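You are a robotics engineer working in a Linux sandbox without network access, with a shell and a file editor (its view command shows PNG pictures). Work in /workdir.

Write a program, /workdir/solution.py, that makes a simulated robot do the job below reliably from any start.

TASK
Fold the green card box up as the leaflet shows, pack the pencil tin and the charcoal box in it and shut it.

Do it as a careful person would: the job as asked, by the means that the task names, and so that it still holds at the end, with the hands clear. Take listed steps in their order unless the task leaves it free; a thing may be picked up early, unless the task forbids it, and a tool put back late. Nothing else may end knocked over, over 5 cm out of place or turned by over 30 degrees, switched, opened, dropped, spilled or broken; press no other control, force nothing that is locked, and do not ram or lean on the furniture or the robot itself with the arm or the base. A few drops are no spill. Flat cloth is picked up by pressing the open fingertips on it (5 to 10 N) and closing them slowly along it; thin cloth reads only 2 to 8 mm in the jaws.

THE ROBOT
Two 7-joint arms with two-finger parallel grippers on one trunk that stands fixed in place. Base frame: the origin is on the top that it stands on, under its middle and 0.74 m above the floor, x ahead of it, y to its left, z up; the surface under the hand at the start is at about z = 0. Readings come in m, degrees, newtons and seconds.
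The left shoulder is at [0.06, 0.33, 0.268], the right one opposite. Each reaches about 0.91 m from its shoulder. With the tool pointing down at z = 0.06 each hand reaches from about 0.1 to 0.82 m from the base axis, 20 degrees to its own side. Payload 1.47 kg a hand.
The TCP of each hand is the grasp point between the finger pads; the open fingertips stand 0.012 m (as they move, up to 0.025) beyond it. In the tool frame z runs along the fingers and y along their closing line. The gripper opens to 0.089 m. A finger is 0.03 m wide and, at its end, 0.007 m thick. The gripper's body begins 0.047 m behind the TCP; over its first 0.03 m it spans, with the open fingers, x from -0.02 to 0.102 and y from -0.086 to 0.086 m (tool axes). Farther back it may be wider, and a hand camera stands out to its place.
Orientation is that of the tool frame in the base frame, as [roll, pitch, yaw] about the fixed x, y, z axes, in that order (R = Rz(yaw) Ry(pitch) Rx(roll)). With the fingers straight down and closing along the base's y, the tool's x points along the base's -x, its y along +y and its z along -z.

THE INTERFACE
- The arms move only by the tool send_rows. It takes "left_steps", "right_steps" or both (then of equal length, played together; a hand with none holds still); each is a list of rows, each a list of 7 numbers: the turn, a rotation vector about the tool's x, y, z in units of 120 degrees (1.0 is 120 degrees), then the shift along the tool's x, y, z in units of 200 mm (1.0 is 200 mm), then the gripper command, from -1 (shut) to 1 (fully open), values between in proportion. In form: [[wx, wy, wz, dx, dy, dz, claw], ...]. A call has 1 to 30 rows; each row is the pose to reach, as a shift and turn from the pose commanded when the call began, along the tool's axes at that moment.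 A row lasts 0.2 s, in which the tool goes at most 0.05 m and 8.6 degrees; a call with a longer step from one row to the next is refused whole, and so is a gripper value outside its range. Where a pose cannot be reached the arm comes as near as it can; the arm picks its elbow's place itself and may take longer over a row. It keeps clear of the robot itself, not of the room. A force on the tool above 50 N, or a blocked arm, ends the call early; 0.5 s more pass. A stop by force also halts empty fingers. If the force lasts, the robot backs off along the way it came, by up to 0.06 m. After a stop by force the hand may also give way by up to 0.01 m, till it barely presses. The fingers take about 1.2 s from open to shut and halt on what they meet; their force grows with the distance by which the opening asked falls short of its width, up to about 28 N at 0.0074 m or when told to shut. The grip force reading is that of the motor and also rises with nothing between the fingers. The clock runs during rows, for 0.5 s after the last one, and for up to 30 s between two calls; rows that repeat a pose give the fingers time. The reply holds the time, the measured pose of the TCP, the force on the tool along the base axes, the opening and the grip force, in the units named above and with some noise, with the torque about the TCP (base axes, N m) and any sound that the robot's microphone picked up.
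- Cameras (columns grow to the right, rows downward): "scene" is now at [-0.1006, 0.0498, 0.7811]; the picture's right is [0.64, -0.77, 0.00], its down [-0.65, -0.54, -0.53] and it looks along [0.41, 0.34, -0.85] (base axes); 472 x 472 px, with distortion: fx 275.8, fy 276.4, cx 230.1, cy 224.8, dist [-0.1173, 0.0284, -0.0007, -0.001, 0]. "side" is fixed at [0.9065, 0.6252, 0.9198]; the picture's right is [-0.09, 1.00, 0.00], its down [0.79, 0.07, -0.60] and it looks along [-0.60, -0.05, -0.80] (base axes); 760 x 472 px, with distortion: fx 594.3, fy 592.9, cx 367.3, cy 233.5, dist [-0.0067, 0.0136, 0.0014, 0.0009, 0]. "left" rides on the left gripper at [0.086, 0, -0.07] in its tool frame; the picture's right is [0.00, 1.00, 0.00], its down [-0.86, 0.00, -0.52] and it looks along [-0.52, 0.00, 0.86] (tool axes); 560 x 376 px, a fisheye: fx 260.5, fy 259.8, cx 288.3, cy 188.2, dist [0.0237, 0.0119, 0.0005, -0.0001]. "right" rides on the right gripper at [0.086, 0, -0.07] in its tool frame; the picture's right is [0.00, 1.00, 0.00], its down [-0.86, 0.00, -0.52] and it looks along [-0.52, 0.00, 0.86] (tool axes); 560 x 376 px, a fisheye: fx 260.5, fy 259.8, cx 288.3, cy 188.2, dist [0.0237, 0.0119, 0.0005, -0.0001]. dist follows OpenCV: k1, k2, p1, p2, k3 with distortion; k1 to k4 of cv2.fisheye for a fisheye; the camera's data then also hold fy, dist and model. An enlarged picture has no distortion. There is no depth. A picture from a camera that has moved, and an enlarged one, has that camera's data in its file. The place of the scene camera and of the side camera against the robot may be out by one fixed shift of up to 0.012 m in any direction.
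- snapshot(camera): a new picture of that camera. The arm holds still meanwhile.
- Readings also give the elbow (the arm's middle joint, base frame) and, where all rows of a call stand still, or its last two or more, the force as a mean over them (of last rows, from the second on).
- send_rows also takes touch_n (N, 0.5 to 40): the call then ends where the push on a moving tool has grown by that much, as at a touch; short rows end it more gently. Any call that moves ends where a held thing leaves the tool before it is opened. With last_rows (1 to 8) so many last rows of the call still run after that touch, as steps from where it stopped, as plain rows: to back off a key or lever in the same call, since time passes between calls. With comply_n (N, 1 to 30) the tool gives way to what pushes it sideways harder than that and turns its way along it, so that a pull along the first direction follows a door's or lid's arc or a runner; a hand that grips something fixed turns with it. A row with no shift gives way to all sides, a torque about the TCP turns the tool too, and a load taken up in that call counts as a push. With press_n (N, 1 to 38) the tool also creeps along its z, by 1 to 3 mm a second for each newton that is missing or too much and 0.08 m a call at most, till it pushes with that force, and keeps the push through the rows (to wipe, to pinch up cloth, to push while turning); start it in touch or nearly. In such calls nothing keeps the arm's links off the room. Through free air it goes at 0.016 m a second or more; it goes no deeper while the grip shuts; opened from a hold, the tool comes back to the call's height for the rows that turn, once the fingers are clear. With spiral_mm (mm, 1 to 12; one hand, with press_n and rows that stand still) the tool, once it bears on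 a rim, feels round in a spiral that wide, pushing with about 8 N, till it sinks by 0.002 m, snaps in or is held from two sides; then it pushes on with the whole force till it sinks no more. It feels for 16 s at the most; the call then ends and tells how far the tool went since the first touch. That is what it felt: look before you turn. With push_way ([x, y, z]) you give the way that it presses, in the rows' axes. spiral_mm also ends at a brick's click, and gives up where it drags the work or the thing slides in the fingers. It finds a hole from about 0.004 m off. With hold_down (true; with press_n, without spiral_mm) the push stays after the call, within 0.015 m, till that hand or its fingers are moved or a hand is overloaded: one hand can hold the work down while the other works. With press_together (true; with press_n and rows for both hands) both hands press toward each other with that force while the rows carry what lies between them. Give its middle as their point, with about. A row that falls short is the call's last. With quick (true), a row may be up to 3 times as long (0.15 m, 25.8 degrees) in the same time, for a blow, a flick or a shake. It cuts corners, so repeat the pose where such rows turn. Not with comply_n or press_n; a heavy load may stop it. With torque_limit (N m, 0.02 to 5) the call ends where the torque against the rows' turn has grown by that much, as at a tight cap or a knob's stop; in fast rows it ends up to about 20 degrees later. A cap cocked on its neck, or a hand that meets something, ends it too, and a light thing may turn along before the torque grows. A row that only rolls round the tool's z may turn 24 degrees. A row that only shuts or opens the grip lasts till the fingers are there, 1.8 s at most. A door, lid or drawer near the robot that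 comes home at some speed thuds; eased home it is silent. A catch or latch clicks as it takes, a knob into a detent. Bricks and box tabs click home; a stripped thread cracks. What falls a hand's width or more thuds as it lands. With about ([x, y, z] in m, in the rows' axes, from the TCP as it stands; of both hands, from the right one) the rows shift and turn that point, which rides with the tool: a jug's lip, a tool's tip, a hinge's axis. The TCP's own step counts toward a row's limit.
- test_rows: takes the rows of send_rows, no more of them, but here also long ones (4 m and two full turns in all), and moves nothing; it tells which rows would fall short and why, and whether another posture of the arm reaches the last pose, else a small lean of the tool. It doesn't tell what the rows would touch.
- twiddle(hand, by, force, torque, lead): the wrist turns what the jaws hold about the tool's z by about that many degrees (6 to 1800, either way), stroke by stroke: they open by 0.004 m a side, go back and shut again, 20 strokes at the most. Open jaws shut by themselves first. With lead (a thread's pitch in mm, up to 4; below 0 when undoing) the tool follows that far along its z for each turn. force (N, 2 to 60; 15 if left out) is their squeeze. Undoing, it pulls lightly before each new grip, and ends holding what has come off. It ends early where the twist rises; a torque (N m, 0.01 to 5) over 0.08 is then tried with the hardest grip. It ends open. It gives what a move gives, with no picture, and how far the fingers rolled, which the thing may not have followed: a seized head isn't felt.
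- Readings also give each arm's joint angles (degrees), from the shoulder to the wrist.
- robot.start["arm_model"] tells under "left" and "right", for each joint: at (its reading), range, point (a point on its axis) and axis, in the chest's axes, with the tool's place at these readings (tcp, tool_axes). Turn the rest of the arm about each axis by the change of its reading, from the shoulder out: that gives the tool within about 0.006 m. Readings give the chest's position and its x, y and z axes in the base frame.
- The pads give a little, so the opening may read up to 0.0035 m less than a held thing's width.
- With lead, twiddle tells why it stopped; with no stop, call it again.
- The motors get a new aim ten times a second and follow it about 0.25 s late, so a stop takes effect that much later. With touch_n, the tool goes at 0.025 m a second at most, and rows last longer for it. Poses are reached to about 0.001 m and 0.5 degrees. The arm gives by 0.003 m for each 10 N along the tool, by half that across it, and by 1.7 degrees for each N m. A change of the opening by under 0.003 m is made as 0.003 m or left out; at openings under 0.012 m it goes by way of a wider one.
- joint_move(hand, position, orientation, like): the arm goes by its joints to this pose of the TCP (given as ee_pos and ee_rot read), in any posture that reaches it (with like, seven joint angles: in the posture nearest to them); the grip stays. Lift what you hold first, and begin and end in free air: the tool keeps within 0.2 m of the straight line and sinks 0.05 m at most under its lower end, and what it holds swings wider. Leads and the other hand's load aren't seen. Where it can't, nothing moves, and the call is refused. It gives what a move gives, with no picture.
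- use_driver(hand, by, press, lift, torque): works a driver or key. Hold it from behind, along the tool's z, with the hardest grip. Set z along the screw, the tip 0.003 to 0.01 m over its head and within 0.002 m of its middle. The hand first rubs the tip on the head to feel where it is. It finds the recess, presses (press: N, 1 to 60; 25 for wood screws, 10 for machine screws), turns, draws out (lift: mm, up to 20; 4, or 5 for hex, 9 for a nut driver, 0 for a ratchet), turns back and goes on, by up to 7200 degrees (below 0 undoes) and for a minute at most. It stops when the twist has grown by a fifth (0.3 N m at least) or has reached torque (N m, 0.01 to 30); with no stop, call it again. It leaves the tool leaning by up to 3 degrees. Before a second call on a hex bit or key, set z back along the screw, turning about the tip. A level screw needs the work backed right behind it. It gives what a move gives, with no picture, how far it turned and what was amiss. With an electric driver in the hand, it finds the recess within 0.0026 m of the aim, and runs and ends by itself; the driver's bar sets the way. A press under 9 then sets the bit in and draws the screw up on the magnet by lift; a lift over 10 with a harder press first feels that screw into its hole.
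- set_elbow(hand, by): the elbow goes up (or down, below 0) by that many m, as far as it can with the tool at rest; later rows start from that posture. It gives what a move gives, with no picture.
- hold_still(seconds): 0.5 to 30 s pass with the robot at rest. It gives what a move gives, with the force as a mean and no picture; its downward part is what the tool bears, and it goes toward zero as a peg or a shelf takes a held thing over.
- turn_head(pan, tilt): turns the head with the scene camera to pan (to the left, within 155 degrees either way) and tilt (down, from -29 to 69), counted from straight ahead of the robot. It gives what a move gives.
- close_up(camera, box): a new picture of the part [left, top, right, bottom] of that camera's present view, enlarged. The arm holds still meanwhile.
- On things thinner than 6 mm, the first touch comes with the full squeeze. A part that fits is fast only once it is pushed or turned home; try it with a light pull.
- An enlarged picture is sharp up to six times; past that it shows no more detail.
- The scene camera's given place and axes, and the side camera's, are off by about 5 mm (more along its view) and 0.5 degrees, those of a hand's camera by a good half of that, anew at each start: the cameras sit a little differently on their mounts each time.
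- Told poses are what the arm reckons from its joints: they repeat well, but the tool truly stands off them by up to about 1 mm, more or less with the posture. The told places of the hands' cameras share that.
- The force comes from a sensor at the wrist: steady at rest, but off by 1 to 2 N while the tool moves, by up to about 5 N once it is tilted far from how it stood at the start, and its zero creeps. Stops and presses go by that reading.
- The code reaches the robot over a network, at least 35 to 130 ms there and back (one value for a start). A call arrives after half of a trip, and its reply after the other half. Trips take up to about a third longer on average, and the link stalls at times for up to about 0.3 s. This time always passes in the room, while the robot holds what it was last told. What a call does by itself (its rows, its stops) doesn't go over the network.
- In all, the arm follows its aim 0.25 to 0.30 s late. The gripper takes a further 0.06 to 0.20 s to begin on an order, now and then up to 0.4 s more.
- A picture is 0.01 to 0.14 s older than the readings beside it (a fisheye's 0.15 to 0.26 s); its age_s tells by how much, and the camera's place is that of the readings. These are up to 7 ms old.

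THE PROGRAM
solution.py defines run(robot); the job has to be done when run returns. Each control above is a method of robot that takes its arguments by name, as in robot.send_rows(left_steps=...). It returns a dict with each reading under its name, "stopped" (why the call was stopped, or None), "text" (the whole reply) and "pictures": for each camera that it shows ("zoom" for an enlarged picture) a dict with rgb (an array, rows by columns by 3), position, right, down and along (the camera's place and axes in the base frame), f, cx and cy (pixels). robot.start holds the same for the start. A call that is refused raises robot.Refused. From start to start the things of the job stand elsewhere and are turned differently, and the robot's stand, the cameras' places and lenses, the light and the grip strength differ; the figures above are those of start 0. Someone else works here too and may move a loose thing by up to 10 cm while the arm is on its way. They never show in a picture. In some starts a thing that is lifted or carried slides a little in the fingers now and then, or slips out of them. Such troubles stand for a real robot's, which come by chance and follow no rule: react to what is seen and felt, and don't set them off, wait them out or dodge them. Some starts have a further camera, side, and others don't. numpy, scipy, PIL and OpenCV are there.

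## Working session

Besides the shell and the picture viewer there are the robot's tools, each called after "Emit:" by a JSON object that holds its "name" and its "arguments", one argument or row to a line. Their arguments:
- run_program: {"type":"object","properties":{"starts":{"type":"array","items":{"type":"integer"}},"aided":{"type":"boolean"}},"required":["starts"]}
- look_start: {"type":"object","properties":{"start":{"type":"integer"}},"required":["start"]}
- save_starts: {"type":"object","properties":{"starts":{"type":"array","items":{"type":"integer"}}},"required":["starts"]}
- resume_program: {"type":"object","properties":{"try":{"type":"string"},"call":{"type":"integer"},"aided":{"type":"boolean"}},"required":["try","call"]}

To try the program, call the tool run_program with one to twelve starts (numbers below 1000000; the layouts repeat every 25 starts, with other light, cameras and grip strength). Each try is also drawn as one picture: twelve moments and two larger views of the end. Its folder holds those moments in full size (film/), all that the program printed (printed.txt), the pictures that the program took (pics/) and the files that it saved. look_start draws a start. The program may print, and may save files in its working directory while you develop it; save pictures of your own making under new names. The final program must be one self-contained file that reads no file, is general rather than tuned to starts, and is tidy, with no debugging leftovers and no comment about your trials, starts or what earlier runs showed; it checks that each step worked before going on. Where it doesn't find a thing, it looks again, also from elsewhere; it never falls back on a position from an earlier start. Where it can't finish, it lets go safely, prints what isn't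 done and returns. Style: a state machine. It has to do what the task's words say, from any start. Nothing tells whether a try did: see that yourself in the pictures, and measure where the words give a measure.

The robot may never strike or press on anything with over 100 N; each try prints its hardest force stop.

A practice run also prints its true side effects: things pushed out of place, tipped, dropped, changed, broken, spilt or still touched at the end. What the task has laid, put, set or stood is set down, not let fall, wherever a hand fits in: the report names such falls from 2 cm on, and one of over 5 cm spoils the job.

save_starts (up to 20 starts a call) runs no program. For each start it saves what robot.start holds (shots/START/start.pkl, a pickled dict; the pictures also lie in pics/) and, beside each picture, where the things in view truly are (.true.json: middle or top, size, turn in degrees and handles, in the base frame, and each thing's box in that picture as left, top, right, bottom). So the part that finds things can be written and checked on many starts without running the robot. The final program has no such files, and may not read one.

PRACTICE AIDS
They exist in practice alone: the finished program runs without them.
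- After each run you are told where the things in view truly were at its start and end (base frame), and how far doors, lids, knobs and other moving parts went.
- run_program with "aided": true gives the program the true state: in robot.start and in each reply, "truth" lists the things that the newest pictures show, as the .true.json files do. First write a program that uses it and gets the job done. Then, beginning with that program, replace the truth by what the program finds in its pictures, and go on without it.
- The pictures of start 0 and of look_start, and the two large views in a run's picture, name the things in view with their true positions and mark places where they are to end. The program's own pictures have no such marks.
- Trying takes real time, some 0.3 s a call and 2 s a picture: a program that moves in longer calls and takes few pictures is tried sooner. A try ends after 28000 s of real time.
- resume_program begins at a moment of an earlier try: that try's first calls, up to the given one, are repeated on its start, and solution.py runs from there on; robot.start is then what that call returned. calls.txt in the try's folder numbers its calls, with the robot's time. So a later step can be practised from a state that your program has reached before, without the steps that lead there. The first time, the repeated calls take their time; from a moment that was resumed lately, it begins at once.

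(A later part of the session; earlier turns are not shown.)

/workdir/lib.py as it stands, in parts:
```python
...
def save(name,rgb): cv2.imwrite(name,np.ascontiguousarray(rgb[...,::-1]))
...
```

```bash
cd /workdir && cmp solution.py cand_099.py && echo same; ls runs/099_start5015; ls runs/099_start5015/pics | tail -30; tail -40 runs/099_start5015/printed.txt; wc solution.py
```

```text
same
calls.txt
film
film.png
pics
printed.txt
solution.py
552_scene.json
552_scene.png
555_left.json
555_left.png
562_left.json
562_left.png
563_scene.json
563_scene.png
566_left.json
566_left.png
568_left.json
568_left.png
571_left.json
571_left.png
574_left.json
574_left.png
578_left.json
578_left.png
582_left.json
582_left.png
589_left.json
589_left.png
590_right.json
590_right.png
604_left.json
604_left.png
605_right.json
605_right.png
606_scene.json
606_scene.png
The box is folded, packed and shut.
  2424  15651 129829 solution.py
```

View /workdir/runs/099_start5015/film.png

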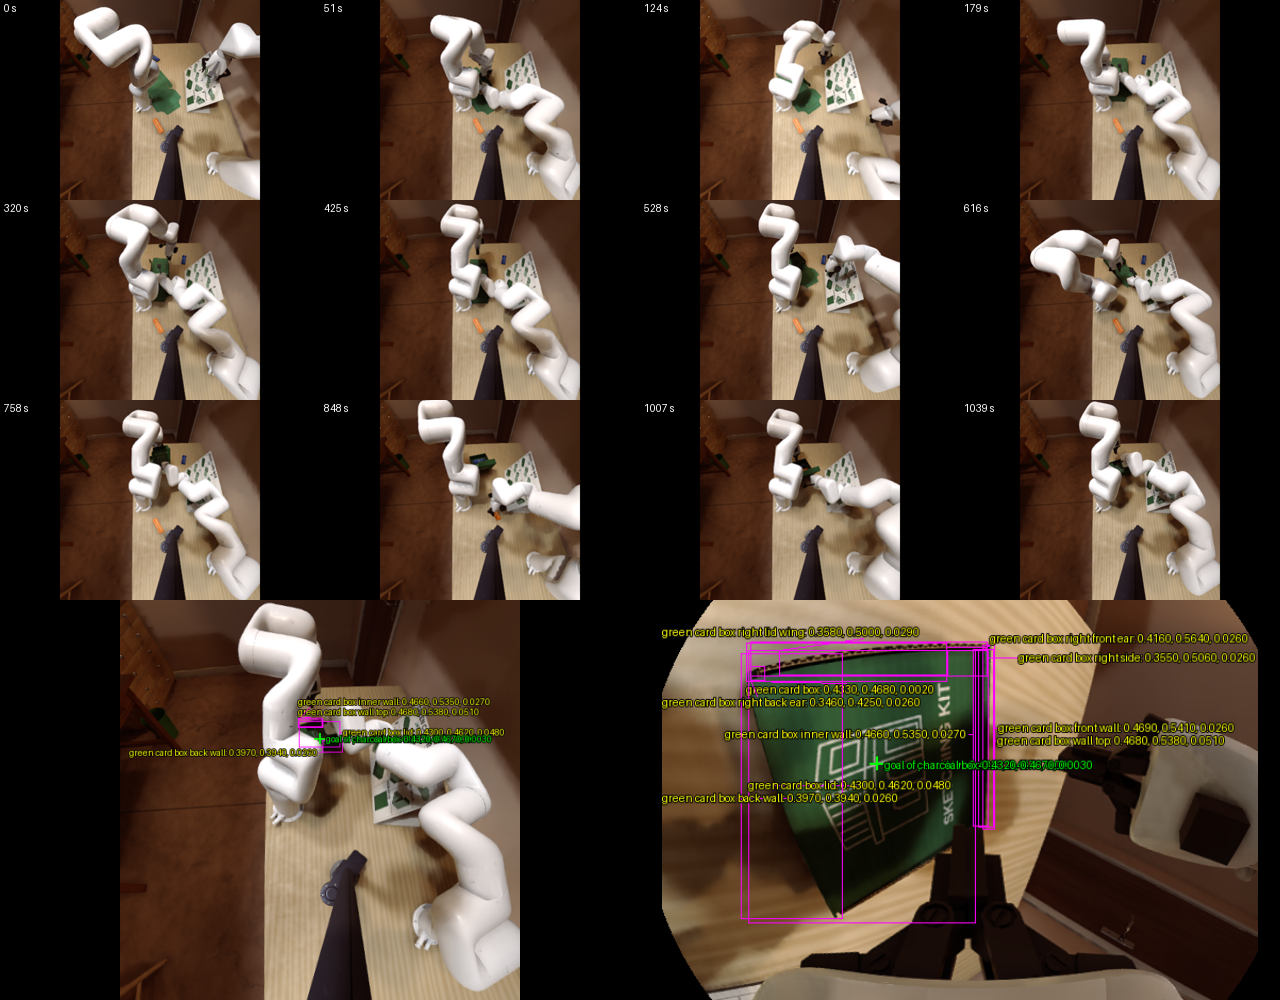

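```bash
cd /workdir && ls runs/099_start5015/pics/*.png | xargs -n1 basename | tr '\n' ' '; echo; ls runs/099_start5015/film; tail -130 runs/099_start5015/calls.txt | cut -c1-140
```

```text
000_left.png 000_right.png 000_scene.png 000_side.png 003_left.png 004_right.png 005_scene.png 010_left.png 011_scene.png 018_left.png 019_right.png 028_left.png 029_right.png 048_left.png 049_right.png 050_scene.png 056_left.png 057_right.png 058_scene.png 059_scene.png 072_left.png 087_scene.png 093_left.png 102_left.png 103_scene.png 110_left.png 111_right.png 120_left.png 121_right.png 140_left.png 141_right.png 142_scene.png 146_left.png 147_right.png 148_scene.png 159_left.png 160_right.png 172_left.png 173_right.png 182_left.png 183_right.png 184_scene.png 187_left.png 188_right.png 197_left.png 198_right.png 199_scene.png 207_left.png 208_right.png 209_scene.png 214_left.png 215_right.png 224_left.png 225_right.png 234_left.png 235_right.png 236_scene.png 239_left.png 240_right.png 249_left.png 250_right.png 251_scene.png 255_left.png 256_right.png 257_scene.png 265_left.png 266_right.png 274_left.png 275_right.png 276_scene.png 281_left.png 282_right.png 288_left.png 289_right.png 316_left.png 317_right.png 318_scene.png 322_left.png 323_right.png 324_scene.png 327_left.png 328_right.png 336_left.png 337_scene.png 340_left.png 341_right.png 350_left.png 351_right.png 364_left.png 365_right.png 366_scene.png 370_left.png 371_right.png 384_left.png 385_right.png 386_scene.png 390_left.png 391_right.png 392_scene.png 398_left.png 399_right.png 406_left.png 407_right.png 422_left.png 423_right.png 424_scene.png 428_left.png 429_right.png 430_scene.png 437_left.png 438_right.png 445_left.png 446_right.png 447_scene.png 449_left.png 450_right.png 456_left.png 457_right.png 470_left.png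 471_right.png 472_scene.png 478_left.png 485_left.png 486_right.png 492_left.png 493_scene.png 494_scene.png 502_right.png 516_scene.png 529_left.png 545_left.png 551_left.png 552_scene.png 555_left.png 562_left.png 563_scene.png 566_left.png 568_left.png 571_left.png 574_left.png 578_left.png 582_left.png 589_left.png 590_right.png 604_left.png 605_right.png 606_scene.png 
00_0s.png
01_51s.png
02_124s.png
03_179s.png
04_320s.png
05_425s.png
06_528s.png
07_616s.png
08_758s.png
09_848s.png
10_1007s.png
11_1039s.png
437 774.7 s hold_still
438 775.9 s send_rows
439 776.0 s snapshot
440 777.3 s send_rows
441 780.3 s send_rows
442 783.1 s send_rows
443 784.4 s send_rows
444 788.0 s send_rows
445 790.6 s send_rows
446 790.6 s snapshot
447 790.7 s snapshot
448 792.6 s send_rows
449 797.2 s send_rows
450 799.2 s send_rows
451 800.8 s send_rows
452 802.8 s send_rows
453 802.9 s snapshot
454 803.0 s snapshot
455 805.5 s snapshot
456 808.9 s send_rows
457 809.9 s send_rows
458 815.1 s send_rows
459 817.4 s send_rows
460 818.8 s send_rows
461 820.6 s send_rows
462 823.2 s send_rows
463 823.3 s snapshot
464 824.6 s send_rows
465 827.6 s send_rows
466 830.5 s send_rows
467 831.8 s send_rows
468 835.7 s send_rows
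469 837.5 s send_rows
470 838.7 s send_rows
471 840.0 s send_rows
472 842.9 s send_rows
473 844.9 s send_rows
474 846.3 s send_rows
475 848.3 s send_rows
476 848.4 s snapshot
477 851.5 s send_rows
478 852.5 s send_rows
479 883.9 s send_rows
480 886.4 s send_rows
481 887.8 s send_rows
482 889.4 s send_rows
483 890.4 s set_elbow
484 891.3 s set_elbow
485 893.7 s send_rows
486 895.0 s set_elbow
487 895.9 s set_elbow
488 896.0 s snapshot
489 897.3 s send_rows
490 900.3 s send_rows
491 903.1 s send_rows
492 904.4 s send_rows
493 909.9 s send_rows
494 912.1 s send_rows
495 913.0 s set_elbow
496 915.8 s send_rows
497 916.9 s set_elbow
498 918.9 s send_rows
499 919.8 s set_elbow
500 922.0 s send_rows
501 922.9 s set_elbow
502 924.0 s hold_still
503 925.2 s send_rows
504 925.2 s snapshot
505 926.8 s send_rows
506 931.3 s send_rows
507 933.1 s send_rows
508 934.8 s send_rows
509 936.8 s send_rows
510 936.9 s snapshot
511 937.0 s snapshot
512 941.4 s send_rows
513 942.3 s set_elbow
514 942.4 s snapshot
515 943.8 s send_rows
516 946.8 s send_rows
517 949.4 s send_rows
518 952.0 s send_rows
519 954.0 s send_rows
520 955.5 s send_rows
521 955.5 s snapshot
522 956.1 s snapshot
523 960.0 s send_rows
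524 960.9 s set_elbow
525 960.9 s snapshot
526 965.3 s send_rows
527 965.3 s snapshot
528 969.4 s send_rows
529 970.3 s set_elbow
530 970.4 s snapshot
531 974.1 s send_rows
532 975.4 s send_rows
533 975.4 s snapshot
534 979.3 s send_rows
535 980.1 s send_rows
536 981.0 s set_elbow
537 981.1 s snapshot
538 985.5 s send_rows
539 986.5 s hold_still
540 987.7 s send_rows
541 987.8 s snapshot
542 992.1 s send_rows
543 993.0 s set_elbow
544 996.6 s send_rows
545 1001.3 s send_rows
546 1003.0 s send_rows
547 1003.9 s set_elbow
548 1004.0 s snapshot
549 1004.1 s snapshot
550 1005.9 s send_rows
551 1007.1 s send_rows
552 1013.7 s send_rows
553 1014.5 s send_rows
554 1016.2 s send_rows
555 1019.2 s send_rows
556 1023.2 s send_rows
557 1024.9 s send_rows
558 1027.3 s send_rows
559 1030.9 s hold_still
560 1033.3 s send_rows
561 1034.5 s send_rows
562 1034.6 s snapshot
563 1034.7 s snapshot
564 1036.8 s snapshot
565 1037.8 s send_rows
566 1038.6 s send_rows
```

```bash
cd /workdir && python3 -c "
from PIL import Image
ns=['485_left','492_left','529_left','545_left','551_left','555_left']
W=Image.new('RGB',(1680,752))
for i,n in enumerate(ns):
    W.paste(Image.open(f'runs/099_start5015/pics/{n}.png').convert('RGB'),((i%3)*560,(i//3)*376))
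W.save('chk5015.png')"; grep -n -i -E "open\(|np\.load|pickle|truth|imwrite|\.save\(" solution.py
```

```text
(no output)
```

View /workdir/chk5015.png

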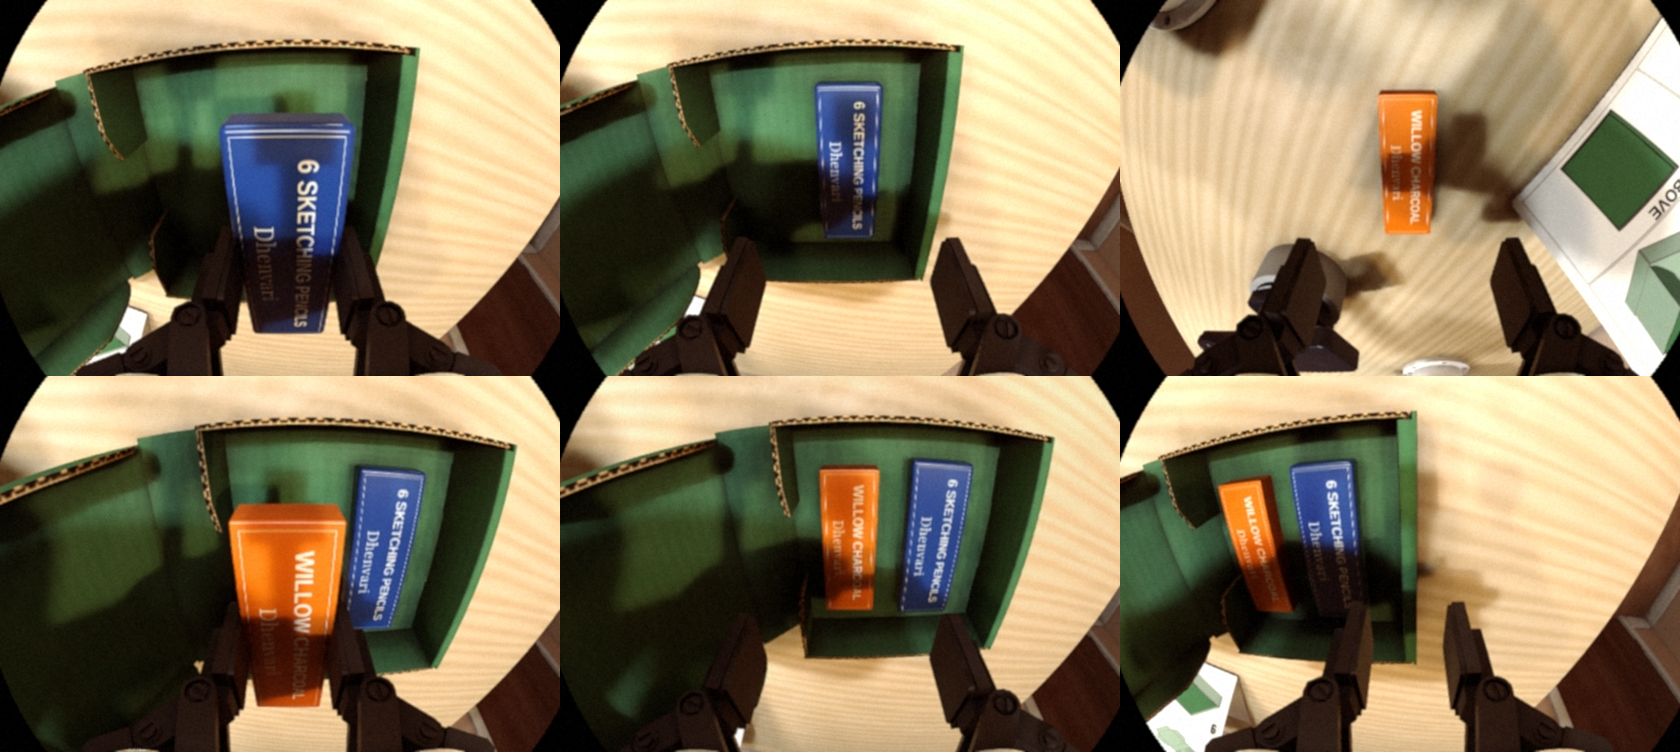

